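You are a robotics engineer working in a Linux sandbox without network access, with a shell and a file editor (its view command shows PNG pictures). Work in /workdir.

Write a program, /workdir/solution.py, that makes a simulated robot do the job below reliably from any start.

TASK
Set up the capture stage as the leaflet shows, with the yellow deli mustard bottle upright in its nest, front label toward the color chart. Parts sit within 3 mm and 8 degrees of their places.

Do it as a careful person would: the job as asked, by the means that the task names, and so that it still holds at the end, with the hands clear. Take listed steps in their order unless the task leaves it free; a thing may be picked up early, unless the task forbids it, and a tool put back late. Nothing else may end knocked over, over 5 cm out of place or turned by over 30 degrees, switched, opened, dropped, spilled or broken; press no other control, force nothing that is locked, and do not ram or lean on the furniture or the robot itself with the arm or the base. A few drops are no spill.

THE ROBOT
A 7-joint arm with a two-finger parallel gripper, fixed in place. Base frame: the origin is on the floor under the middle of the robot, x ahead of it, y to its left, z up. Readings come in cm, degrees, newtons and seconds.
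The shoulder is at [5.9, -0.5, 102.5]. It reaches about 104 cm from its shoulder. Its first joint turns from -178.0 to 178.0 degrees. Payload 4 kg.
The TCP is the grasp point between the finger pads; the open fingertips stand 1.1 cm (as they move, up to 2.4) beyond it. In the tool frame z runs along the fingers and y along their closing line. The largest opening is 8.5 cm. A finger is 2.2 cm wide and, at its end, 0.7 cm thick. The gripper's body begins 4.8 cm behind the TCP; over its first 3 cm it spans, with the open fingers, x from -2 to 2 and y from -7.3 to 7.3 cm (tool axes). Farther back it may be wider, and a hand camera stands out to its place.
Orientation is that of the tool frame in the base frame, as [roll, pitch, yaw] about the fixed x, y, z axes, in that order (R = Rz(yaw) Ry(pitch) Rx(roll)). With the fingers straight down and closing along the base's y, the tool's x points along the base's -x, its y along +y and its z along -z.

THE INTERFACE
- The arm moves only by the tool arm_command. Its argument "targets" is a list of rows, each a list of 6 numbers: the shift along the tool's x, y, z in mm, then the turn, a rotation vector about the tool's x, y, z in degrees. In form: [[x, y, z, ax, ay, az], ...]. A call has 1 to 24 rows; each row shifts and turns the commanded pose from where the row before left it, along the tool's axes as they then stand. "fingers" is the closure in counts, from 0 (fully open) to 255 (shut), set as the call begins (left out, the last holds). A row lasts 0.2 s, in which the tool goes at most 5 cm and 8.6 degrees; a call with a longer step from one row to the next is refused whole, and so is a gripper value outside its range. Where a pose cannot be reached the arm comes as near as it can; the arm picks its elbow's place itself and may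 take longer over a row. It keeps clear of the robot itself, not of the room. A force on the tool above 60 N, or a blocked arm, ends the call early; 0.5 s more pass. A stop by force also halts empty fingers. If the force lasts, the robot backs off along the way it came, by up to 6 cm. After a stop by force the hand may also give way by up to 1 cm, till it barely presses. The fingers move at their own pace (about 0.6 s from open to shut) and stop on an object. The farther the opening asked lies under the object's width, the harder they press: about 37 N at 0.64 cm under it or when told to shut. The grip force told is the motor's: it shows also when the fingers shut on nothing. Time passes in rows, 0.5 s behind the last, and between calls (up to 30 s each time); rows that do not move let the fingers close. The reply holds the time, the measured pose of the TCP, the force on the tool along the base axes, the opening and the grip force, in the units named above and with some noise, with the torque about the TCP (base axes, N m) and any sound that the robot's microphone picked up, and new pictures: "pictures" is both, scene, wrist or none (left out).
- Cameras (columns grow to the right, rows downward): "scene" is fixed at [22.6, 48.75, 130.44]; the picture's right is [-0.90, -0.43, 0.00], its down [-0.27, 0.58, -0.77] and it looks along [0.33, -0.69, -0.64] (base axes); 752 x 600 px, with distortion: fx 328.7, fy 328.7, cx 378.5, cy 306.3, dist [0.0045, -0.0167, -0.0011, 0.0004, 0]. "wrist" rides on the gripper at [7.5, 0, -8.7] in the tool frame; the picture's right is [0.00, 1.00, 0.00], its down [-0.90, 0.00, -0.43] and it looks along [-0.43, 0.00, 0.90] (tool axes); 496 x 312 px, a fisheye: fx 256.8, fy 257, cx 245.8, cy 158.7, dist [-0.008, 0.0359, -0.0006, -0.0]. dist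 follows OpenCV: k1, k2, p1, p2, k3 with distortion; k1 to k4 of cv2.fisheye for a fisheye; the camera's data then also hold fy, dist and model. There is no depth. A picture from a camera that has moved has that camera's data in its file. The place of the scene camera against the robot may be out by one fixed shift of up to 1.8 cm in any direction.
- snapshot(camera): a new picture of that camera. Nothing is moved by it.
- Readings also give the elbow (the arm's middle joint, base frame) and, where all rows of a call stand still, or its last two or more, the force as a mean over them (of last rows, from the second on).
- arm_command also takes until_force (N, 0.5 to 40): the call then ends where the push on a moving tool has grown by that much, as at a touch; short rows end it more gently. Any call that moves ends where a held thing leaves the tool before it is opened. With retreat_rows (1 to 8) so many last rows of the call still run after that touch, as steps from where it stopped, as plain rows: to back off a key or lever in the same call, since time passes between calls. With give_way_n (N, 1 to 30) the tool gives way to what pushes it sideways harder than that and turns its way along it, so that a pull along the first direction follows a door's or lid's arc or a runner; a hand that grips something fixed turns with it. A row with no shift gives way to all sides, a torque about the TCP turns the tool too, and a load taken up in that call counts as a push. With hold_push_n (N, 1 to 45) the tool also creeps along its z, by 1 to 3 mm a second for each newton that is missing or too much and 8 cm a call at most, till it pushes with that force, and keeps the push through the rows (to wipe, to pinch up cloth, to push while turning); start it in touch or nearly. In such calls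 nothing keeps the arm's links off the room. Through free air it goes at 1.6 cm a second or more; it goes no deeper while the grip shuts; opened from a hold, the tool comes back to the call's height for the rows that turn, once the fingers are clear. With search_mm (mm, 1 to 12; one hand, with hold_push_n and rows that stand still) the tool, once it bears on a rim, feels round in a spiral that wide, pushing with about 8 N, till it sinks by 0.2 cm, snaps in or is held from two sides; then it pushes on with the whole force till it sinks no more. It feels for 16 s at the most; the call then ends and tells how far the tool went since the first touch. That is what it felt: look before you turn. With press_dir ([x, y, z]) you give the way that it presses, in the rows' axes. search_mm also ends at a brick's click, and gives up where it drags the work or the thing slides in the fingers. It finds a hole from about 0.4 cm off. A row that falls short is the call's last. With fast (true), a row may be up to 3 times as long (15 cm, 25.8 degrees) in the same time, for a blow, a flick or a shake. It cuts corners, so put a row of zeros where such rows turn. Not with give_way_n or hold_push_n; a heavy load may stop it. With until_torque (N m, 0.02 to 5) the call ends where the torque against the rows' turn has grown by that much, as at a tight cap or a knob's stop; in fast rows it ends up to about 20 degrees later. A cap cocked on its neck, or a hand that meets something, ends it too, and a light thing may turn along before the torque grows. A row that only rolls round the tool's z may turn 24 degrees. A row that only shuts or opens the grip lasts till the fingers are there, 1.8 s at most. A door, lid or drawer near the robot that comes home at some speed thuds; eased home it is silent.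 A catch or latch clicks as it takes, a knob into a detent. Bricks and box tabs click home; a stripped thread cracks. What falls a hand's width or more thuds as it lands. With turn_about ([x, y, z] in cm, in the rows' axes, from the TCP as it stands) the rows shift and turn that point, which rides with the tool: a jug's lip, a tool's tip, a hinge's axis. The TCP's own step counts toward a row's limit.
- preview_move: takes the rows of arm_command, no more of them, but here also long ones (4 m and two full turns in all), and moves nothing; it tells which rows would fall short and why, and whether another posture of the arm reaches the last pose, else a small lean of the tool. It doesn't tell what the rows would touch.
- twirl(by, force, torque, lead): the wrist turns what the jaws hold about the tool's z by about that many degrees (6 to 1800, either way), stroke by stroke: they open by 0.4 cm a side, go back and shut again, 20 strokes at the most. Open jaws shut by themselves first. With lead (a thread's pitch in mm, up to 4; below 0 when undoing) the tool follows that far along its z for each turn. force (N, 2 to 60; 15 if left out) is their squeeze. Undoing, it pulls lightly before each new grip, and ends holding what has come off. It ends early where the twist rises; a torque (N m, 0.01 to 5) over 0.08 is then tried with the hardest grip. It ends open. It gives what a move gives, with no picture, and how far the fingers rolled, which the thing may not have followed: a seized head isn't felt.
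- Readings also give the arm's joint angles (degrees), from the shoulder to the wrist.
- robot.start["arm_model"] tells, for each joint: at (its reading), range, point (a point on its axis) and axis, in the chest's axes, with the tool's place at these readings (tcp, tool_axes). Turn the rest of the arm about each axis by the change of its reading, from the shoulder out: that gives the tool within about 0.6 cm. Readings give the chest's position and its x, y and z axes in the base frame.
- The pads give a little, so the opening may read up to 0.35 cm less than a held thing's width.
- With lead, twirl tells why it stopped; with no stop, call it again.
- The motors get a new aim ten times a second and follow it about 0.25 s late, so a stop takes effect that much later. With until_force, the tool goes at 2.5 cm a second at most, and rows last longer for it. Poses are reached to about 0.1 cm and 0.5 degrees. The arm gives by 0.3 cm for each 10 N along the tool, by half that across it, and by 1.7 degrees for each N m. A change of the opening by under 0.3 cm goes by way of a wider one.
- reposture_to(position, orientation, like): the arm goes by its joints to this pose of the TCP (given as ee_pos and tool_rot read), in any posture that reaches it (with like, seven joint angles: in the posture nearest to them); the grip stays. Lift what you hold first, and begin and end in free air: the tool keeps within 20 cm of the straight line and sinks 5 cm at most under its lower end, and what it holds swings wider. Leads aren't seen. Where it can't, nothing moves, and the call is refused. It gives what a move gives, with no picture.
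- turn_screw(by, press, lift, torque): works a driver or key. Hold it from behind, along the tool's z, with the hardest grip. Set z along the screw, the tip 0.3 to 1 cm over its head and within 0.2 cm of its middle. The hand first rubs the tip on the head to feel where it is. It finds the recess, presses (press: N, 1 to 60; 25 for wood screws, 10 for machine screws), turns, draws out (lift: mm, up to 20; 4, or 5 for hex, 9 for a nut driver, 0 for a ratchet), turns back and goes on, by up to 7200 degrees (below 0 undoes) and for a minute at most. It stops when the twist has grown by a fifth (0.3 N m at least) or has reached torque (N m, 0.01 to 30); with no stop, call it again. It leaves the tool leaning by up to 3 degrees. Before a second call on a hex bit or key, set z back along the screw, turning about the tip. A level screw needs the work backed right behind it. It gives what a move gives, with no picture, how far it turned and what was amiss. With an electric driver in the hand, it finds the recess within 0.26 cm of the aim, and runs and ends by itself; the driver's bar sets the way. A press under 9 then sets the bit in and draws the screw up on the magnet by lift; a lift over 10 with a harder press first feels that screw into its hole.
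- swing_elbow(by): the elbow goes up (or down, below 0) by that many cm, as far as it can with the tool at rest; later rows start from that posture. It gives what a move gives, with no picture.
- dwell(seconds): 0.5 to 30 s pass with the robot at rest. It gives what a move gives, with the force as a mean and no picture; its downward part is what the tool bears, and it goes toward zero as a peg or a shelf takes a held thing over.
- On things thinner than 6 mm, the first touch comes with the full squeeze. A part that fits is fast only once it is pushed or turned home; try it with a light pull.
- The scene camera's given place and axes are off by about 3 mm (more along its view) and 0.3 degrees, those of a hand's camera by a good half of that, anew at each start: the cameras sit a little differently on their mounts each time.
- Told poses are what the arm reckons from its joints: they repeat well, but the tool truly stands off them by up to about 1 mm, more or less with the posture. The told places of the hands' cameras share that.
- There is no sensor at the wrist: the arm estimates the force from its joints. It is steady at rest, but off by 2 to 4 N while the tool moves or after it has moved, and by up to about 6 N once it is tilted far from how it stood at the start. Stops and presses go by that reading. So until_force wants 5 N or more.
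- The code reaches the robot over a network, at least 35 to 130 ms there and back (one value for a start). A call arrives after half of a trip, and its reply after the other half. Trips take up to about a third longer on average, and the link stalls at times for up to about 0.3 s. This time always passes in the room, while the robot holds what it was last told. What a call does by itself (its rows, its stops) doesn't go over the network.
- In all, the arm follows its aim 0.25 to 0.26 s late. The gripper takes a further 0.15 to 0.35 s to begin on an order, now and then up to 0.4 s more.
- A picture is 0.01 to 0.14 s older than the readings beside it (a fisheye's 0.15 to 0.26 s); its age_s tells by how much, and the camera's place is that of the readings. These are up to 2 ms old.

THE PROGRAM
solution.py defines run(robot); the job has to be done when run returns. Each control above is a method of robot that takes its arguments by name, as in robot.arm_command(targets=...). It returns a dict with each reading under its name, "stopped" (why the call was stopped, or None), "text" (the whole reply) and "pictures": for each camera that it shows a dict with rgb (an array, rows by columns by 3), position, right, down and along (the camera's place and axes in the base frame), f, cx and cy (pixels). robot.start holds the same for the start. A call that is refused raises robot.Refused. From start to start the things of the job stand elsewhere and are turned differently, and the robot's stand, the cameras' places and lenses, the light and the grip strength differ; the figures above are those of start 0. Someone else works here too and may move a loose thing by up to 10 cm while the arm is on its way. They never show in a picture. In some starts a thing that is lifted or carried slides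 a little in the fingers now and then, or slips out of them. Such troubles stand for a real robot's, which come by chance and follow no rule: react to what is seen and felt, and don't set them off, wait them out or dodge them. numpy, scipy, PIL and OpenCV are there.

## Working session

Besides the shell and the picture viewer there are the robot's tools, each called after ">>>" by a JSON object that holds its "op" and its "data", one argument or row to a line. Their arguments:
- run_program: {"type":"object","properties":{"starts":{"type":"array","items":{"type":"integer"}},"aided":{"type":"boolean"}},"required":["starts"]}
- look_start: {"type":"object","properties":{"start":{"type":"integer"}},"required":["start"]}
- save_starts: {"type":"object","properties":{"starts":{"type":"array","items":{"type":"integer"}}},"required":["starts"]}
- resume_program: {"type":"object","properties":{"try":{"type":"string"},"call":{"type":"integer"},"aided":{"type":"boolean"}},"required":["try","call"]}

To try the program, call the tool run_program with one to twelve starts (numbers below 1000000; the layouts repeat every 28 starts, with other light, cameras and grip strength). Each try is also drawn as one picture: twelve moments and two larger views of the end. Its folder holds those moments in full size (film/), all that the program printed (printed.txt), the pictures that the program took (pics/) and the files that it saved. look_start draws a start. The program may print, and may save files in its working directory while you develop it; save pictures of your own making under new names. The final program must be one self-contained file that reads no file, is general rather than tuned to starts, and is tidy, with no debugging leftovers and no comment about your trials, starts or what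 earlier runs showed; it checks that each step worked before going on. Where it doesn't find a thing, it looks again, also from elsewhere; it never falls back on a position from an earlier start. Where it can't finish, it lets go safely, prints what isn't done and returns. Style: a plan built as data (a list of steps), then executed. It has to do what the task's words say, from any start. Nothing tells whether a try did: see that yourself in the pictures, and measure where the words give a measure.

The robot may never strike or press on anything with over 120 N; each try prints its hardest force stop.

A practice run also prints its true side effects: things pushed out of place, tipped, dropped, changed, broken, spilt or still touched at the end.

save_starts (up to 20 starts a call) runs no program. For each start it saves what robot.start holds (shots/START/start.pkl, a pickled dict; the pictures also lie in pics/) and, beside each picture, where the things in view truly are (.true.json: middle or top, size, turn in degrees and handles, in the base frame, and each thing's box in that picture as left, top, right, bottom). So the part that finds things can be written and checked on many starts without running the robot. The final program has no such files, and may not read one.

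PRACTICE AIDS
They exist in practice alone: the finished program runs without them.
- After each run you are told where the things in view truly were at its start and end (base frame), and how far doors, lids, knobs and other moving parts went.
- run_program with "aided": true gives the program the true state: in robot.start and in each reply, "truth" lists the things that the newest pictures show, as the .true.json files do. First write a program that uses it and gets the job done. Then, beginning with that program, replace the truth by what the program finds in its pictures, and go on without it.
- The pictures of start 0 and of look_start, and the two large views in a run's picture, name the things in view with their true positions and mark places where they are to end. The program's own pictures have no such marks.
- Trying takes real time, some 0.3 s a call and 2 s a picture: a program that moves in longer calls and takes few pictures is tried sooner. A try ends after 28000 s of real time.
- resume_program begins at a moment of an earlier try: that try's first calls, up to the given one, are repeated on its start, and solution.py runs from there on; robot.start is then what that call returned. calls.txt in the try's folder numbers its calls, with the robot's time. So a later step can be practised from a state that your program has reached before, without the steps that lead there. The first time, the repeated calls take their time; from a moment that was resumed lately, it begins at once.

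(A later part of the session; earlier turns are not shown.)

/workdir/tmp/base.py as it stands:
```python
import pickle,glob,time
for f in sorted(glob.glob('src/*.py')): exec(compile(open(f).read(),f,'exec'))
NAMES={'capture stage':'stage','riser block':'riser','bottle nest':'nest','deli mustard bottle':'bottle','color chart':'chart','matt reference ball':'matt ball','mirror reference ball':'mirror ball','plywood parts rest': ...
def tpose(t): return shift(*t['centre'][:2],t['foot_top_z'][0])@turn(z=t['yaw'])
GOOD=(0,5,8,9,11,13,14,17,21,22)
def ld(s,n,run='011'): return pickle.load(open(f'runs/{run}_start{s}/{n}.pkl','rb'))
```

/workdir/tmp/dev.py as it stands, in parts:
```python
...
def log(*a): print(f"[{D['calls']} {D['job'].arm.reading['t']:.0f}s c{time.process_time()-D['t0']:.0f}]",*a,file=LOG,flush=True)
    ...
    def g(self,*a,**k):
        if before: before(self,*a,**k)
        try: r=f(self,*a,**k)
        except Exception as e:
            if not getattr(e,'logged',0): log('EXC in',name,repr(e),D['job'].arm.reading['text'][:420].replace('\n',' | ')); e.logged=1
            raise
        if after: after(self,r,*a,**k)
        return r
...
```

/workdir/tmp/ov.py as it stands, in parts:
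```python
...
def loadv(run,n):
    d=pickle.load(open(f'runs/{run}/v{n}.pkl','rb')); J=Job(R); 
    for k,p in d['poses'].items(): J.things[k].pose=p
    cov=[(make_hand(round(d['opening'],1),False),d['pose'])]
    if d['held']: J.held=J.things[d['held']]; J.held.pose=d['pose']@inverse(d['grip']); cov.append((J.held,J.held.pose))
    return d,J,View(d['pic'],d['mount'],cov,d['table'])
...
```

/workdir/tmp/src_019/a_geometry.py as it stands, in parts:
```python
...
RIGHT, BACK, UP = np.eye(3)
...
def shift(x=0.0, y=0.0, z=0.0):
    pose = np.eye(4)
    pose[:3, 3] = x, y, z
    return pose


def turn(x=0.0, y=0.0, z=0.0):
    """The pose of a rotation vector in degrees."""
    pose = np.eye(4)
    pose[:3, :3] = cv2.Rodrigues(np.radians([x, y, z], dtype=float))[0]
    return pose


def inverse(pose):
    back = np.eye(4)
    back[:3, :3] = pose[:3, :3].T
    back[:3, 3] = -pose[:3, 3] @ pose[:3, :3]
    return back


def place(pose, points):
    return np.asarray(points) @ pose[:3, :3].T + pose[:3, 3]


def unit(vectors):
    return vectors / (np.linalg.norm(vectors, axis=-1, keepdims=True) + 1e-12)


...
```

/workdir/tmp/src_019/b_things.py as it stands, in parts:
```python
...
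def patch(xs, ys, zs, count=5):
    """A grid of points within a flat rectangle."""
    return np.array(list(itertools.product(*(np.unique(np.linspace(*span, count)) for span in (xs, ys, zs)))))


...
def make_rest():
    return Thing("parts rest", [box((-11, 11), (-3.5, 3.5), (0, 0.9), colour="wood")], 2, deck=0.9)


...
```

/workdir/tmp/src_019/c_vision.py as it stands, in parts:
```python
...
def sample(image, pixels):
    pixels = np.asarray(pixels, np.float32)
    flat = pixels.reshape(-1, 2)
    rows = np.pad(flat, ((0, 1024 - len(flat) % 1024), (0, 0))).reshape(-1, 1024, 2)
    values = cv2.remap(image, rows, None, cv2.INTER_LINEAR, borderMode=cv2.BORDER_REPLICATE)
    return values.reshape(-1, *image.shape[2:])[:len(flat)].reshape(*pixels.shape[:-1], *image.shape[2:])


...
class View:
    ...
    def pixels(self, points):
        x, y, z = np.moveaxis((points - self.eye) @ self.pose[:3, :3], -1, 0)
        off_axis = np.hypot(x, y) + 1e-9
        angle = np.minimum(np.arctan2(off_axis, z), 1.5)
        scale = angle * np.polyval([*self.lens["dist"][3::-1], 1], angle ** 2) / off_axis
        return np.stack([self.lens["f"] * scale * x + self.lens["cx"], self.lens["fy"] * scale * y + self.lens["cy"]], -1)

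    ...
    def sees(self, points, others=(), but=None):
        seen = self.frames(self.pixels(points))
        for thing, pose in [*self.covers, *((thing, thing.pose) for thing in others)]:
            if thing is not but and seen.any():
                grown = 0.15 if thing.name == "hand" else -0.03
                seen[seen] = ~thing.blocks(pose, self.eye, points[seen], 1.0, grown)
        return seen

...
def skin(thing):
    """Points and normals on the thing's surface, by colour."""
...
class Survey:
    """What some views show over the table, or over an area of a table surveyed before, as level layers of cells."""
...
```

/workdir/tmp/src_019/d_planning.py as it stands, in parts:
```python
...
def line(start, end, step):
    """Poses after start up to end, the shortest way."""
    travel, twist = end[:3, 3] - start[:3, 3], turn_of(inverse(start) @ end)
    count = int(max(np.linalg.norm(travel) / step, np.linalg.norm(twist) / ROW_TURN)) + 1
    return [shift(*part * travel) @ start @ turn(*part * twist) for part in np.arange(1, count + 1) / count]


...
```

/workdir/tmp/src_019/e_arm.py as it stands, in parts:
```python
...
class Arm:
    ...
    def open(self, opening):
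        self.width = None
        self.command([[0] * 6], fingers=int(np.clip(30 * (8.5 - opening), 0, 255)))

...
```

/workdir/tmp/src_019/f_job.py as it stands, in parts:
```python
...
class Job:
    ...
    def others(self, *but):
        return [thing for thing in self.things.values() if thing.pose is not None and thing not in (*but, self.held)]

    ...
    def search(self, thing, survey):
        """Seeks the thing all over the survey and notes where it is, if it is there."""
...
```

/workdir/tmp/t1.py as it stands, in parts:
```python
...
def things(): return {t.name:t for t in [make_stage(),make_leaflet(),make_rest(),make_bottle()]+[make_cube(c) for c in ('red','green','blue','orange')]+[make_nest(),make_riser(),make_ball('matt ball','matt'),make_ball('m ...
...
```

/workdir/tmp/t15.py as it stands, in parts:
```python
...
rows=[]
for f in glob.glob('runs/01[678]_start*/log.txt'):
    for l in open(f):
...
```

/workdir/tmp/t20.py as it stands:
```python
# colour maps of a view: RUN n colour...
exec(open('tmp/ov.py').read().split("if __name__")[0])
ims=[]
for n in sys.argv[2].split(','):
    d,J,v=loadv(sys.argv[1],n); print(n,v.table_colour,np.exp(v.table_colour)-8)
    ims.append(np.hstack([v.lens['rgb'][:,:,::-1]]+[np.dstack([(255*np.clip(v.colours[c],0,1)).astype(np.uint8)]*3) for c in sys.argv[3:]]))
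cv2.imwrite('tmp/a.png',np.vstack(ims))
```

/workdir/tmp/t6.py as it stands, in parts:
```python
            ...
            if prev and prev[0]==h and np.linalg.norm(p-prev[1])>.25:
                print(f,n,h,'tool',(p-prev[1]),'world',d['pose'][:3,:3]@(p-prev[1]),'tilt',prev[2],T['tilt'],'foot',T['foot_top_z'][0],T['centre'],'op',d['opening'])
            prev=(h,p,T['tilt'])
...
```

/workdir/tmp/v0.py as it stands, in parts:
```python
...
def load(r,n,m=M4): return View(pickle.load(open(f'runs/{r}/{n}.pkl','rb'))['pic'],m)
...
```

View /workdir/tmp/a.png

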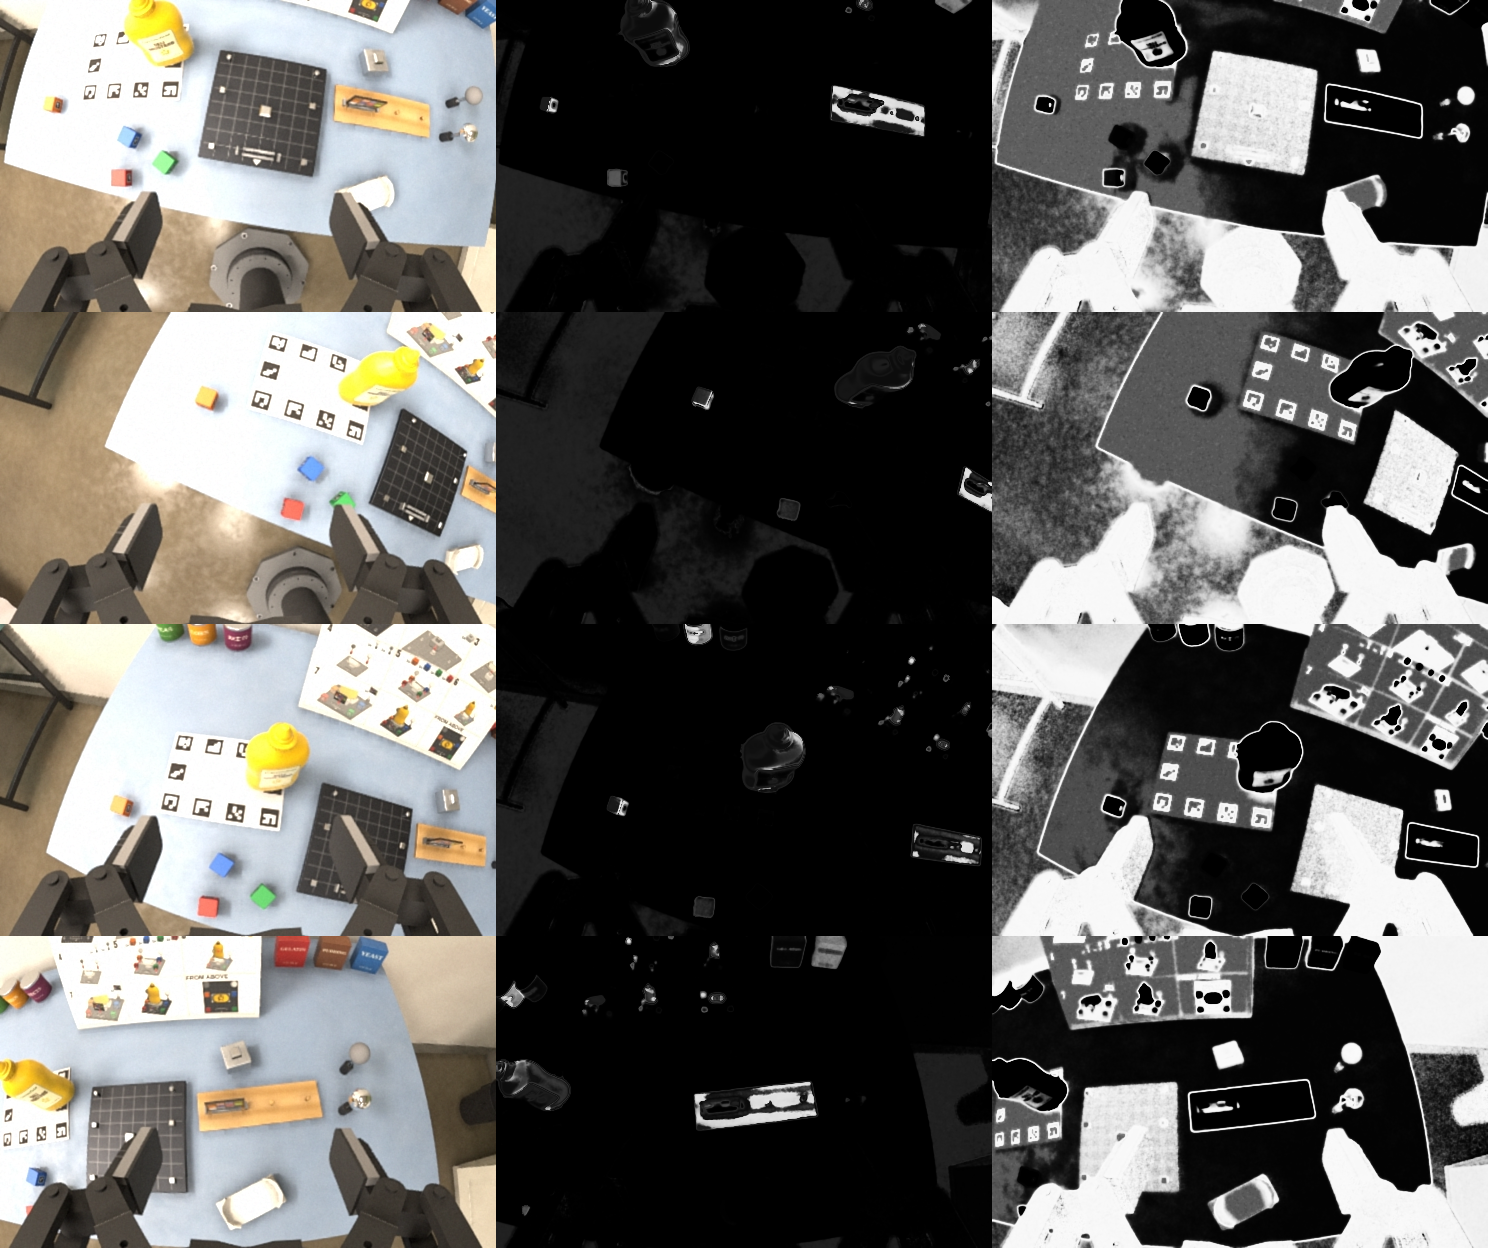

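```bash
cd /workdir && grep -n "search\|confirm orange\|look \|EXC" runs/020_start13/log.txt | cut -c1-170 | sed -n '1,75p' | grep -v "search \(stage\|leaf\|park\|red\|green\|blue\|nest\|riser\|matt\|mirror\)" | tail -42
```

```text
65:[73 131s c19] look 19 [69.51 -8.03 87.75] J [-13  55 -16  52  14  75 105] op 5.47
70:[80 140s c19] look 20 [69.63 -8.14 84.97] J [-14  57 -16  54  14  72 105] op 3.74
73:[85 150s c19] look 21 [50.39 15.48 88.34] J [  4  34 -23  95  16  54 101] op 3.74
76:[87 152s c20] look 22 [50.52 15.43 86.69] J [  6  35 -21  97  15  51 101] op 3.74
81:[94 162s c20] look 23 [50.41 15.33 88.85] J [  5  33 -21  96  15  54 101] op 4.61
84:[100 171s c20] look 24 [ 78.48 -22.02  87.79] J [-18  62 -16  40  26  66 139] op 5.47
89:[107 180s c21] look 25 [ 78.47 -22.1   84.82] J [-18  63 -15  42  27  62 138] op 3.74
92:[110 187s c21] look 26 [65.53 19.06 88.35] J [  8  42 -23  82  33  46 135] op 3.74
95:[112 189s c21] look 27 [65.2  19.19 86.97] J [  9  42 -22  85  35  41 132] op 3.74
100:[119 199s c21] look 28 [65.21 19.2  88.96] J [  8  41 -23  84  34  44 133] op 4.61
102:[124 206s c21] look 29 [72.   35.67 91.91] J [ 22  61 -29  36  30  73 161] op 8.5
103:[124 206s c22] confirm orange cube False [76.71 37.42 74.  ] like 0.00 lead 0.22 err [-0.19  0.02 -0.  ] yaw -2.4 tilt 0.0/0
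106:[128 210s c22] look 30 [72.03 35.67 91.91] J [ 22  61 -29  36  30  73 160] op 8.5
107:[132 214s c22] look 31 [72.   35.77 91.86] J [ 22  61 -30  35  30  73 161] op 8.5
108:[136 218s c23] look 32 [72.05 35.73 91.82] J [ 22  61 -29  36  30  73 160] op 8.5
109:[136 218s c26] confirm orange cube False [76.71 37.42 74.  ] like 0.00 lead 0.22 err [-0.19  0.02 -0.  ] yaw -2.4 tilt 0.0/0
110:[141 232s c26] look 33 [ 45.97  -8.53 107.18] J [-12   4   2 100  -2  62  10] op 8.5
111:[143 235s c26] look 34 [ 57.91 -24.52 107.01] J [-28  15   5  95 -22  38  34] op 8.5
112:[145 239s c26] look 35 [ 58.03   9.52 106.87] J [ 11   9  -2 104  10  34 -15] op 8.5
113:[147 243s c26] look 36 [ 57.84  45.49 106.9 ] J [ 45  32  -6  69  26  51 -42] op 8.5
114:[149 245s c26] look 37 [ 45.96  55.48 106.99] J [ 55  42 -11  44  20  78 -38] op 8.5
115:[151 248s c26] look 38 [ 46.04  27.57 106.93] J [ 31  15 -10  87   9  65 -27] op 8.5
116:[151 248s c27] search orange cube True [76.75 37.43 74.  ] like 0.73 lead 0.29 err [-0.15  0.03 -0.  ] yaw -8.4 tilt 0.0/0
118:[155 260s c28] look 39 [72.08 35.66 91.99] J [ 18  64 -47  35  47  76 156] op 8.5
119:[158 262s c28] look 40 [72.04 35.74 91.88] J [ 18  64 -47  36  47  76 156] op 8.5
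120:[161 265s c28] look 41 [72.1  35.69 91.82] J [ 18  64 -47  34  47  77 157] op 8.5
121:[161 265s c31] confirm orange cube False [76.75 37.43 74.  ] like 0.00 lead 0.29 err [-0.15  0.03 -0.  ] yaw -8.4 tilt 0.0/0
123:[166 285s c31] look 42 [ 43.93  41.49 107.1 ] J [ 43  21 -17  83  24  59 -46] op 8.5
124:[168 287s c31] look 43 [ 53.93  29.54 106.93] J [ 35  12  -7 104  39  31 -54] op 8.5
125:[170 292s c31] look 44 [ 53.83 -10.43 107.12] J [  0   0  18 117 -20  23  28] op 8.5
126:[172 294s c31] look 45 [ 43.97 -22.56 106.96] J [-11   2  28 106 -15  51  33] op 8.5
127:[174 298s c32] look 46 [ 44.03   9.53 107.05] J [ 10  -5  -7 112   6  48 -14] op 8.5
128:[174 298s c33] search orange cube True [76.71 37.44 74.  ] like 0.73 lead 0.26 err [-0.19  0.04 -0.  ] yaw -2.3 tilt 0.0/0
130:[178 310s c33] look 47 [72.14 35.71 91.89] J [ 18  64 -50  36  50  76 155] op 8.5
131:[182 314s c34] look 48 [72.03 35.74 91.92] J [ 18  65 -50  35  50  77 155] op 8.5
132:[186 318s c34] look 49 [72.   35.73 91.89] J [ 18  65 -52  35  51  78 155] op 8.5
133:[186 318s c38] confirm orange cube False [76.71 37.44 74.  ] like 0.00 lead 0.26 err [-0.19  0.04 -0.  ] yaw -2.3 tilt 0.0/0
134:[186 318s c38] EXC in find Trouble('it is not to be seen') t: 318.0 | ee_pos: [72.0, 35.73, 91.89] | tool_rot: [-180.0, 15.0, -159.6] | wrist_force: [1.6, 0.3, -1.3] 
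137:[192 339s c38] look 50 [ 45.95  -8.47 107.11] J [-12   3   2 101  -3  61  10] op 8.5
138:[194 342s c38] look 51 [ 57.86 -24.54 106.95] J [-26  15   6  95 -22  39  34] op 8.5
139:[196 346s c38] look 52 [ 57.92   9.54 107.  ] J [ 12   8  -2 104  10  33 -15] op 8.5
140:[198 350s c44] look 53 [ 57.9   45.46 106.96] J [ 45  32  -6  69  26  51 -41] op 8.5
```

```bash
cd /workdir && grep -n "mirror\|look \|EXC\|>>" runs/020_start24/log.txt | cut -c1-190 | sed -n '22,75p'; echo; grep -n "chart\|look \|EXC\|>>\|way" runs/020_start29/log.txt | cut -c1-190 | awk -F'[[ ]' '$2>240 && $2<346'
```

```text
74:[84 157s c17] look 21 [70.91 16.6  88.34] J [ 17  50   3  59   0  61 -16] op 3.77
77:[86 159s c17] look 22 [70.78 16.63 86.96] J [ 17  51   3  61   0  59 -15] op 3.77
82:[93 170s c18] look 23 [70.8  16.58 89.2 ] J [ 16  50   3  59   0  62 -15] op 4.59
84:[93 170s c19] MOVE mirror ball True cost 0.1 w 3.8 roll -142 spin -165->-135 lean [-0. -0.]->[0. 0.] [ 60.86 -22.92  74.  ] -> [70.65  0.96 75.39]
85:[99 182s c19] look 24 [ 60.92 -22.88  87.68] J [  -4   51   39   68  -31   72 -123] op 5.4
86:[99 182s c20] confirm mirror ball True [ 60.85 -22.93  74.  ] like 0.63 lead 0.00 err [ 0.05 -0.03  0.02] yaw 0.0 tilt 0.0/0
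90:[106 191s c20] look 25 [ 60.78 -22.91  84.93] J [  -5   52   38   70  -32   68 -122] op 3.77
93:[107 196s c20] EXC in command Trouble('it slipped out of the grip') t: 195.5 | ee_pos: [70.51, 0.98, 88.58] | tool_rot: [-179.8, 0.1, -135.6] | wrist_force: [-0.7, 0.8, -1.3] | torque: [-
94:[107 196s c20] >> lower_and_release 
97:[112 201s c20] >> find mirror ball
98:[112 201s c20] >> inspect mirror ball
99:[115 205s c20] look 26 [66.77 -2.15 95.36] J [   8   39   30   74  -34   66 -113] op 8.51
100:[118 215s c20] look 27 [69.84  5.99 95.27] J [ 9 52 -9 45 22 85 83] op 8.51
101:[121 224s c20] look 28 [69.2  -6.61 94.11] J [-13  52  12  50 -34  85 -74] op 8.51
102:[121 224s c23] confirm mirror ball False [70.61  1.03 74.  ] like 0.10 lead 0.00 err [3.01 5.63 0.02] yaw 0.0 tilt 0.0/41
103:[125 234s c23] look 29 [ 48.69  -9.15 106.97] J [-4  7 12 97 -4 62 11] op 8.51
104:[127 237s c23] look 30 [ 60.68 -25.14 106.98] J [-21  18  12  91 -24  40  35] op 8.51
105:[129 240s c23] look 31 [ 60.85   8.74 107.06] J [ 18  12   9 100   4  34  -9] op 8.51
106:[131 245s c23] look 32 [ 60.65  44.83 107.03] J [ 50  34   7  65  14  50 -33] op 8.51
107:[133 247s c23] look 33 [ 48.62  54.78 106.98] J [ 58  43   2  41   9  78 -32] op 8.51
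108:[135 251s c23] look 34 [ 48.88  26.88 107.02] J [ 38  17   4  84   4  66 -21] op 8.51
109:[135 251s c27] search mirror ball True [67.3  -0.62 76.72] like 0.61 lead 0.00 err [ 0.56 -0.86 -2.14] yaw 0.0 tilt 89.5/41
110:[135 251s c27] >> inspect mirror ball
111:[137 259s c27] look 35 [68.79 -5.67 93.82] J [  0  50  13  50 -10  82  -9] op 8.51
112:[139 264s c27] look 36 [64.34  1.3  92.07] J [11 38 -4 81 32 58 89] op 8.51
113:[142 275s c27] look 37 [ 62.24 -10.47  92.  ] J [  0  37  36  90 -52  60 -84] op 8.51
114:[142 275s c30] confirm mirror ball True [67.14 -0.48 76.98] like 0.40 lead 0.00 err [ 0.4  -0.71 -2.1 ] yaw 0.0 tilt 92.1/41
116:[142 275s c30] MOVE mirror ball False cost 21.7 w 3.8 roll 125 spin 100->60 lean [ 0.   39.86]->[ -0.   -52.29] [67.14 -0.48 76.98] -> [ 54. -22.  74.]
117:[147 290s c30] look 38 [68.64 -8.84 82.36] J [-28  80 -31  22  -5 100 117] op 5.4
118:[147 290s c31] confirm mirror ball False [67.14 -0.48 76.98] like 0.19 lead 0.00 err [ 0.4  -0.71 -2.1 ] yaw 0.0 tilt 92.1/41
119:[147 290s c31] >> find mirror ball
120:[147 290s c31] >> inspect mirror ball
121:[151 296s c31] look 39 [67.75 -4.81 93.91] J [-13  50 -21  53  16  80 116] op 8.51
122:[154 306s c31] look 40 [ 64.11 -12.02  91.98] J [-13  43  22  74 -43  70 -74] op 8.51
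123:[156 311s c32] look 41 [68.58 -5.37 93.96] J [-2 49  8 50 -6 81  8] op 8.51
124:[156 311s c34] confirm mirror ball False [67.14 -0.48 76.98] like 0.34 lead 0.00 err [ 0.4  -0.71 -2.1 ] yaw 0.0 tilt 92.1/41
125:[160 322s c35] look 42 [ 46.71  40.81 106.94] J [ 51  22  -1  80  15  58 -37] op 8.51
126:[162 325s c35] look 43 [ 56.72  28.85 107.06] J [ 46  14   9 101  29  29 -45] op 8.51
127:[164 329s c35] look 44 [ 56.73 -11.25 106.98] J [ -1   5  17 113 -25  23  32] op 8.51
128:[166 332s c35] look 45 [ 46.76 -23.09 106.98] J [-12   6  27 102 -17  51  33] op 8.51
129:[168 335s c35] look 46 [ 46.76   8.76 107.  ] J [ 13  -2  -2 109   5  48 -12] op 8.51
130:[168 335s c39] search mirror ball True [67.53 -1.02 75.86] like 0.64 lead 0.00 err [ 0.68 -1.25 -2.47] yaw 0.0 tilt 83.3/41
131:[168 335s c39] >> inspect mirror ball
132:[170 344s c40] look 47 [68.83 -6.1  93.63] J [ -2  49   9  50  -7  80 -11] op 8.51
133:[172 350s c40] look 48 [64.4   0.87 91.69] J [ 8 39 -9 81 36 59 87] op 8.51
134:[175 361s c40] look 49 [ 62.36 -10.91  91.69] J [ -5  36  29  90 -50  58 -85] op 8.51
135:[175 361s c43] confirm mirror ball False [67.53 -1.02 75.86] like 0.36 lead 0.00 err [ 0.68 -1.25 -2.47] yaw 0.0 tilt 83.3/41
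136:[179 373s c49] look 50 [ 48.77  -9.17 106.96] J [ 2  7 18 97 -6 62 12] op 8.51
137:[181 376s c49] look 51 [ 60.76 -25.21 107.07] J [-17  19  18  91 -28  41  38] op 8.51
138:[183 380s c49] look 52 [ 60.64   8.82 107.03] J [ 26  11  18 100  -1  34  -5] op 8.51
139:[185 384s c49] look 53 [ 60.6   44.85 106.98] J [ 53  34  13  66  10  50 -30] op 8.51
140:[187 387s c49] look 54 [ 48.74  54.82 107.05] J [ 59  44   8  40   5  79 -31] op 8.51
141:[189 390s c49] look 55 [ 48.8   26.8  106.95] J [ 43  16  11  85   2  65 -19] op 8.51
142:[189 390s c56] search mirror ball True [67.61 -1.04 74.96] like 0.58 lead 0.00 err [ 0.89 -1.24 -3.37] yaw 0.0 tilt 83.3/41

196:[245 384s c28] look 53 [ 61.47  22.52 102.64] J [17 26 -8 82  6 50 -2] op 4.53
198:[250 395s c28] look 54 [56.49 -3.32 92.64] J [  11   23   30  111  -46   36 -110] op 8.53
199:[250 395s c30] confirm chart False [63.83 -0.68 74.9 ] like 0.03 lead 0.00 err [-0.07 -0.08 -0.  ] yaw -179.5 tilt 0.0/0
200:[250 395s c30] >> find chart
201:[250 395s c30] >> inspect chart
202:[252 399s c30] look 55 [56.49 -3.32 92.64] J [  11   23   30  111  -46   36 -110] op 8.53
203:[254 405s c30] look 56 [64.44 -0.76 94.51] J [ 0 42  2 63 -2 75  2] op 8.53
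204:[256 411s c31] look 57 [57.91  4.33 92.59] J [  3  29 -20 101  44  48  91] op 8.53
205:[256 411s c37] confirm chart False [63.83 -0.68 74.9 ] like 0.03 lead 0.00 err [-0.07 -0.08 -0.  ] yaw -179.5 tilt 0.0/0
206:[260 426s c37] look 58 [ 48.53   4.65 107.05] J [-1  6 -9 98  3 62 -6] op 8.53
207:[262 429s c37] look 59 [ 60.52 -11.37 106.94] J [-17  12  -3  99  -9  35  15] op 8.53
208:[264 433s c37] look 60 [ 60.42  22.61 107.02] J [ 24  17  -5  92  19  38 -29] op 8.53
209:[266 437s c38] look 61 [ 60.52  58.69 107.08] J [ 52  52  -5  31  24  68 -36] op 8.53
210:[268 439s c38] look 62 [ 44.9   61.6  106.97] J [ 61  54  -9  21  19  89 -35] op 8.53
211:[270 442s c38] look 63 [ 48.48  40.68 107.04] J [ 40  30 -12  65  14  73 -33] op 8.53
212:[270 442s c38] search chart True [63.83 -0.62 74.9 ] like 0.49 lead 0.00 err [-0.07 -0.02 -0.  ] yaw 0.4 tilt 0.0/0
213:[270 442s c38] >> inspect chart
214:[273 450s c39] look 64 [56.29 -3.31 92.58] J [   5   22   22  111  -42   34 -114] op 8.53
215:[275 456s c39] look 65 [64.47 -0.59 94.48] J [-4 42 -6 63  4 74 -2] op 8.53
216:[277 462s c39] look 66 [57.87  4.34 92.69] J [ -2  30 -27 100  48  50  88] op 8.53
217:[277 462s c39] confirm chart True [63.81 -0.68 74.9 ] like 0.80 lead 0.74 err [-0.09 -0.08 -0.  ] yaw 0.0 tilt 0.0/0
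218:[277 462s c40] MOVE chart True cost 4.5 w 6.4 roll -150 spin -166->173 lean [  0. -18.]->[  0. -18.] [63.81 -0.68 74.9 ] -> [54.77 23.64 75.38]
219:[282 475s c40] look 67 [63.76 -0.71 83.76] J [  13   40   26   97  -42   35 -128] op 8.0
220:[282 475s c40] confirm chart True [63.92 -0.64 74.9 ] like 0.80 lead 1.07 err [ 0.02 -0.04  0.  ] yaw 0.5 tilt 0.0/0
224:[289 484s c40] look 68 [63.78 -0.64 80.92] J [  11   43   24   98  -44   31 -125] op 6.39
226:[289 484s c40]   way 47 top 83.0 swing 338 strain 0.0 roll -151->120
227:[291 494s c40] EXC in command Trouble('it slipped out of the grip') t: 493.5 | ee_pos: [48.51, 22.39, 82.65] | tool_rot: [-179.7, 18.1, 121.6] | wrist_force: [0.6, 1.0, 0.7] | torque: [-
228:[291 494s c40] >> lower_and_release 
230:[296 499s c40] >> find chart
231:[296 499s c40] >> inspect chart
232:[299 502s c41] look 69 [44.64 29.04 91.72] J [ 33  41 -32  85  43  78  43] op 8.53
233:[302 512s c41] look 70 [50.02 14.71 91.76] J [  0  30  -4  97 -27  59 -68] op 8.53
234:[304 515s c41] look 71 [49.09 22.   93.65] J [ 21  30  -8  88   5  62 -51] op 8.53
235:[304 515s c48] confirm chart False [48.58 22.26 74.  ] like 0.02 lead 0.00 err [2.58 3.06 0.  ] yaw 29.4 tilt 0.0/0
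236:[308 528s c48] look 72 [ 46.43  54.66 107.02] J [ 54  38 -14  54  25  70 -43] op 8.53
237:[310 531s c48] look 73 [ 56.42  42.69 106.98] J [ 45  25  -7  84  38  39 -55] op 8.53
238:[312 535s c48] look 74 [ 56.36   2.62 107.01] J [  6   2   1 115   6  21  -8] op 8.53
239:[314 538s c48] look 75 [ 46.55  -9.36 107.01] J [ -5  -2  11 110  -6  48  14] op 8.53
240:[316 541s c48] look 76 [ 46.52  22.65 106.92] J [ 20   6 -17 101  15  51 -31] op 8.53
241:[316 541s c48] search chart True [63.45 -0.47 74.9 ] like 0.34 lead 0.00 err [ 17.45 -19.67   0.9 ] yaw 102.3 tilt 0.0/0
242:[316 541s c48] >> inspect chart
243:[319 549s c49] look 77 [56.16 -3.08 92.6 ] J [  -3   21   11  111  -35   31 -119] op 8.53
244:[321 555s c49] look 78 [64.06 -0.52 94.56] J [ -8  43 -15  64  10  75  -6] op 8.53
245:[323 561s c49] look 79 [57.44  4.53 92.63] J [ -8  32 -37 101  54  54  83] op 8.53
246:[323 561s c54] confirm chart False [63.45 -0.47 74.9 ] like 0.27 lead 0.00 err [ 17.45 -19.67   0.9 ] yaw 102.3 tilt 0.0/0
248:[328 579s c54] look 80 [ 48.47   4.69 106.99] J [-1  6 -9 98  3 62 -6] op 8.53
249:[330 582s c54] look 81 [ 60.46 -11.45 107.02] J [-17  12  -2  99  -9  35  15] op 8.53
250:[332 586s c54] look 82 [ 60.54  22.69 106.96] J [ 24  17  -4  92  19  38 -30] op 8.53
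251:[334 589s c54] look 83 [ 60.47  58.62 106.94] J [ 52  52  -5  30  24  68 -35] op 8.53
252:[336 592s c55] look 84 [ 44.89  61.77 106.95] J [ 61  54  -8  21  19  90 -35] op 8.53
253:[338 595s c55] look 85 [ 48.47  40.55 106.94] J [ 40  29 -12  66  14  73 -33] op 8.53
254:[338 595s c55] search chart True [63.86 -0.77 74.9 ] like 0.35 lead 0.00 err [ 17.86 -19.97   0.9 ] yaw 101.4 tilt 0.0/0
255:[338 595s c55] >> inspect chart
256:[341 603s c55] look 86 [56.68 -3.41 92.73] J [   6   22   23  110  -42   34 -114] op 8.53
257:[343 609s c56] look 87 [64.41 -0.76 94.55] J [-4 42 -5 63  4 74 -1] op 8.53
258:[345 615s c56] look 88 [57.9   4.24 92.6 ] J [ -3  30 -28 100  49  51  88] op 8.53
259:[345 615s c61] confirm chart False [63.86 -0.77 74.9 ] like 0.28 lead 0.00 err [ 17.86 -19.97   0.9 ] yaw 101.4 tilt 0.0/0
260:[345 615s c61] EXC in find Trouble('it is not to be seen') t: 614.9 | ee_pos: [57.9, 4.24, 92.6] | tool_rot: [-179.9, 25.0, 139.9] | wrist_force: [1.2, 0.1, -0.7] | mean force: [1.11, -0
261:[345 615s c61] >> look_again 
```

```bash
cd /workdir && cat > tmp/raw.py <<'E'
# raw pictures side by side: RUN:n,n,.. RUN:n ...
import sys,pickle,cv2,numpy as np
ims=[]
for a in sys.argv[1:]:
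    run,ns=a.split(':')
    for n in ns.split(','):
        im=pickle.load(open(f'runs/{run}/v{n}.pkl','rb'))['pic']['rgb'][:,:,::-1].copy(); cv2.putText(im,f'{run[-2:]}:{n}',(5,20),0,.6,(0,0,255),2); ims.append(im)
while len(ims)%3: ims.append(ims[0]*0)
cv2.imwrite('tmp/a.png',np.vstack([np.hstack(ims[i:i+3]) for i in range(0,len(ims),3)]))
E
python3 tmp/raw.py 020_start13:29,2,3 020_start24:26,27,28,35,36,37 020_start29:69,70,71
```

```text
(no output)
```

View /workdir/tmp/a.png

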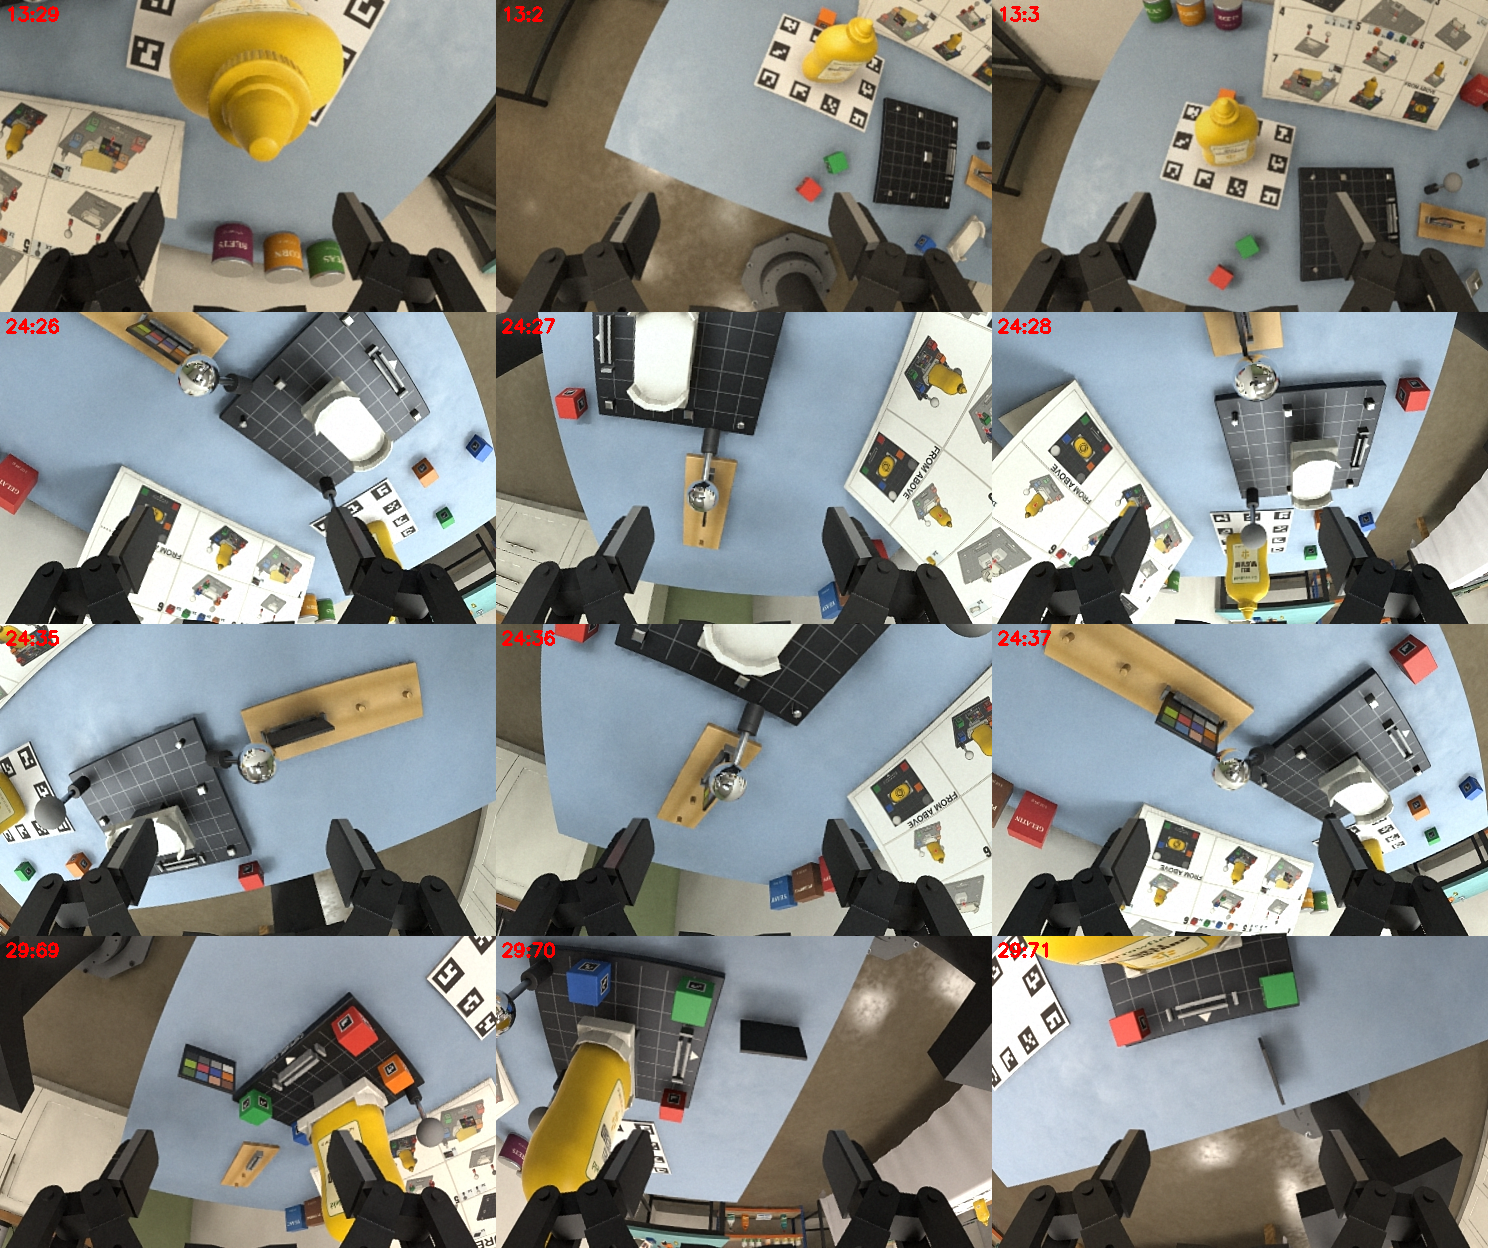

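```bash
cd /workdir
cat > tmp/mem.py <<'E'
exec(open('tmp/ov.py').read().split("if __name__")[0])
import resource
m=lambda s: print(s,resource.getrusage(0).ru_maxrss//1024,'MB')
m('start'); L=[loadv('020_start32',n) for n in range(1,13)]; vs=[l[2] for l in L]; m('views'); J=L[0][1]
for t in J.things.values(): t.pose=None
S=Survey(vs); m('survey')
for t in J.things.values(): J.search(t,S)
m('searched')
E
python3 tmp/mem.py
cat > tmp/cols.py <<'E'
# colour samples of things at their true poses
exec(open('tmp/ov.py').read().split("if __name__")[0])
out=[]
for run in sorted(glob.glob('runs/01[678]_start*')+glob.glob('runs/020_start*')):
    run=run[5:]
    for n in list(range(1,9))+list(range(12,70,3)):
        try: d,J,v=loadv(run,n)
        except Exception: continue
        T={k:t for k,t in d['truth'].items() if k in J.things and t['tilt']<2}
        for k,t in T.items():
            th=J.things[k]; th.pose=shift(*t['centre'][:2],t['foot_top_z'][0])@turn(z=t['yaw'])
        rgb=cv2.GaussianBlur(v.lens['rgb'].astype(np.float32),(0,0),.6)
        for k in T:
            th=J.things[k]
            if k in ('leaflet','chart','mirror ball'): continue
            if k.endswith('cube'): P=patch((-.9,.9),(-.9,.9),(3,3),3); N=np.tile(UP,(len(P),1))
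            elif k=='parts rest': P=np.r_[patch((-9,9),(2.3,2.3),(.9,.9),6),patch((-9,9),(-2.3,-2.3),(.9,.9),6)]; N=np.tile(UP,(len(P),1))
            elif k=='bottle': P,N=skin(th)['yellow']; P,N=P[P[:,2]>13][::3],N[P[:,2]>13][::3]
            else: P,N=list(skin(th).values())[0]; P,N=P[::9],N[::9]
            eye=place(inverse(th.pose),v.eye); ok=(unit(eye-P)*N).sum(1)>.55; W=place(th.pose,P[ok])
            if len(W):
                W=W[v.sees(W,J.others(th),th)]
                if len(W): out+=[(k,run,n,*c,*v.table_colour) for c in sample(rgb,v.pixels(W))]
pickle.dump(out,open('tmp/cols.pkl','wb')); print(len(out))
E
time python3 tmp/cols.py
```

```text
start 88 MB
views 375 MB
survey 377 MB
searched 473 MB
30867
real	1m9.392s
user	1m6.734s
sys	0m1.227s
```

```bash
cd /workdir && cat > tmp/colp.py <<'E'
import pickle,numpy as np,cv2
D=pickle.load(open('tmp/cols.pkl','rb')); K=np.array([d[0] for d in D]); R=np.array([d[1] for d in D]); C=np.array([d[3:6] for d in D]); T=np.array([d[6:] for d in D])
L=np.log(C+8)-T; a=L[:,0]-L[:,1]; b=L[:,2]-L[:,1]; g=L[:,1]
col={'orange cube':(0,128,255),'red cube':(0,0,220),'bottle':(0,200,200),'parts rest':(40,70,110),'green cube':(0,160,0),'blue cube':(255,0,0),'nest':(160,160,160),'riser':(200,0,200),'matt ball':(200,200,0)}
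def plot(x,y,m,xr,yr,title):
    im=np.full((500,500,3),255,np.uint8)
    for t in np.arange(-2,2,.2):
        px=int((t-xr[0])/(xr[1]-xr[0])*500); py=int(500-(t-yr[0])/(yr[1]-yr[0])*500); c=(0,0,0) if abs(t)<.01 else (225,225,225); cv2.line(im,(px,0),(px,500),c); cv2.line(im,(0,py),(500,py),c)
    for i in np.random.permutation(np.where(m)[0]):
        if K[i] in col: cv2.circle(im,(int((x[i]-xr[0])/(xr[1]-xr[0])*500),int(500-(y[i]-yr[0])/(yr[1]-yr[0])*500)),1,col[K[i]],-1)
    cv2.putText(im,title,(5,15),0,.5,(0,0,0),1); return im
cl=C.max(1)>243
cv2.imwrite('tmp/a.png',np.hstack([plot(a,b,~cl,(-1,1.6),(-2,1),'unclipped red/blue'),plot(a,b,cl,(-1,1.6),(-2,1),'clipped'),plot(g,b,cl,(-1,1),(-2,1),'clipped green/blue')]))
for r in np.unique(R):
    m=(R==r)&(K=='orange cube'); 
    if (cl&m).mean()>0: print(r,np.exp(np.median(T[m],0)).round()-8,'clipped share',cl[m].mean().round(2),C[m&cl][np.argsort(C[m&cl][:,1])[[0,-1]]].round().tolist())
for k in col:
    m=(K==k)&~cl; print(k,np.percentile(g[m],[5,50,95]).round(2),np.percentile(a[m],[5,50,95]).round(2),np.percentile(b[m],[5,50,95]).round(2),cl[K==k].mean().round(2))
E
python3 tmp/colp.py
```

```text
016_start2 [152. 167. 185.] clipped share 0.52 [[247.0, 138.0, 55.0], [254.0, 178.0, 114.0]]
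016_start5 [137. 148. 158.] clipped share 0.28 [[246.0, 135.0, 59.0], [247.0, 148.0, 84.0]]
016_start7 [197. 207. 221.] clipped share 0.96 [[246.0, 122.0, 50.0], [255.0, 224.0, 161.0]]
017_start16 [121. 125. 131.] clipped share 0.53 [[250.0, 137.0, 69.0], [243.0, 152.0, 94.0]]
017_start2 [152. 168. 186.] clipped share 0.36 [[247.0, 151.0, 83.0], [253.0, 185.0, 122.0]]
017_start25 [127. 142. 157.] clipped share 0.06 [[243.0, 144.0, 76.0], [244.0, 146.0, 80.0]]
017_start7 [194. 204. 217.] clipped share 0.99 [[248.0, 124.0, 52.0], [255.0, 230.0, 102.0]]
017_start8 [148. 157. 164.] clipped share 0.3 [[254.0, 144.0, 67.0], [245.0, 169.0, 108.0]]
018_start12 [137. 154. 168.] clipped share 0.46 [[244.0, 127.0, 42.0], [254.0, 167.0, 101.0]]
018_start15 [129. 142. 153.] clipped share 0.59 [[255.0, 135.0, 50.0], [253.0, 170.0, 109.0]]
018_start19 [144. 161. 172.] clipped share 0.2 [[248.0, 146.0, 72.0], [254.0, 167.0, 95.0]]
018_start2 [147. 162. 180.] clipped share 0.56 [[245.0, 138.0, 55.0], [248.0, 192.0, 148.0]]
018_start23 [162. 174. 188.] clipped share 0.84 [[245.0, 121.0, 42.0], [249.0, 196.0, 148.0]]
018_start25 [125. 140. 155.] clipped share 0.05 [[245.0, 132.0, 54.0], [244.0, 146.0, 80.0]]
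020_start13 [136. 143. 145.] clipped share 0.28 [[249.0, 127.0, 39.0], [243.0, 146.0, 81.0]]
020_start16 [124. 129. 134.] clipped share 0.46 [[250.0, 138.0, 69.0], [244.0, 152.0, 94.0]]
020_start2 [147. 162. 179.] clipped share 0.53 [[254.0, 155.0, 87.0], [249.0, 191.0, 143.0]]
020_start24 [165. 189. 208.] clipped share 0.9 [[244.0, 149.0, 69.0], [246.0, 232.0, 192.0]]
020_start27 [172. 175. 181.] clipped share 0.97 [[243.0, 117.0, 42.0], [251.0, 202.0, 141.0]]
020_start29 [144. 154. 165.] clipped share 0.64 [[245.0, 125.0, 52.0], [253.0, 184.0, 91.0]]
020_start32 [199. 210. 222.] clipped share 1.0 [[253.0, 194.0, 116.0], [255.0, 254.0, 151.0]]
orange cube [-0.7  -0.14  0.05] [0.44 0.65 0.77] [-1.07 -0.74 -0.42] 0.43
red cube [-0.94 -0.51 -0.26] [0.66 0.9  1.13] [-0.27 -0.2  -0.14] 0.22
bottle [-0.41  0.07  0.32] [0.19 0.3  0.35] [-1.82 -1.4  -0.7 ] 0.28
parts rest [-0.45 -0.14  0.04] [0.28 0.32 0.36] [-0.61 -0.54 -0.43] 0.04
green cube [-0.33  0.07  0.24] [-0.73 -0.53 -0.36] [-0.73 -0.59 -0.45] 0.03
blue cube [-0.66 -0.3  -0.03] [-0.42 -0.27 -0.16] [0.29 0.38 0.46] 0.1
nest [-0.54  0.04  0.39] [0.06 0.13 0.15] [-0.22 -0.17 -0.07] 0.11
riser [-1.19 -0.25  0.28] [0.02 0.11 0.14] [-0.22 -0.13 -0.01] 0.05
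matt ball [-0.78 -0.23 -0.02] [0.09 0.12 0.14] [-0.15 -0.12 -0.1 ] 0.0
```

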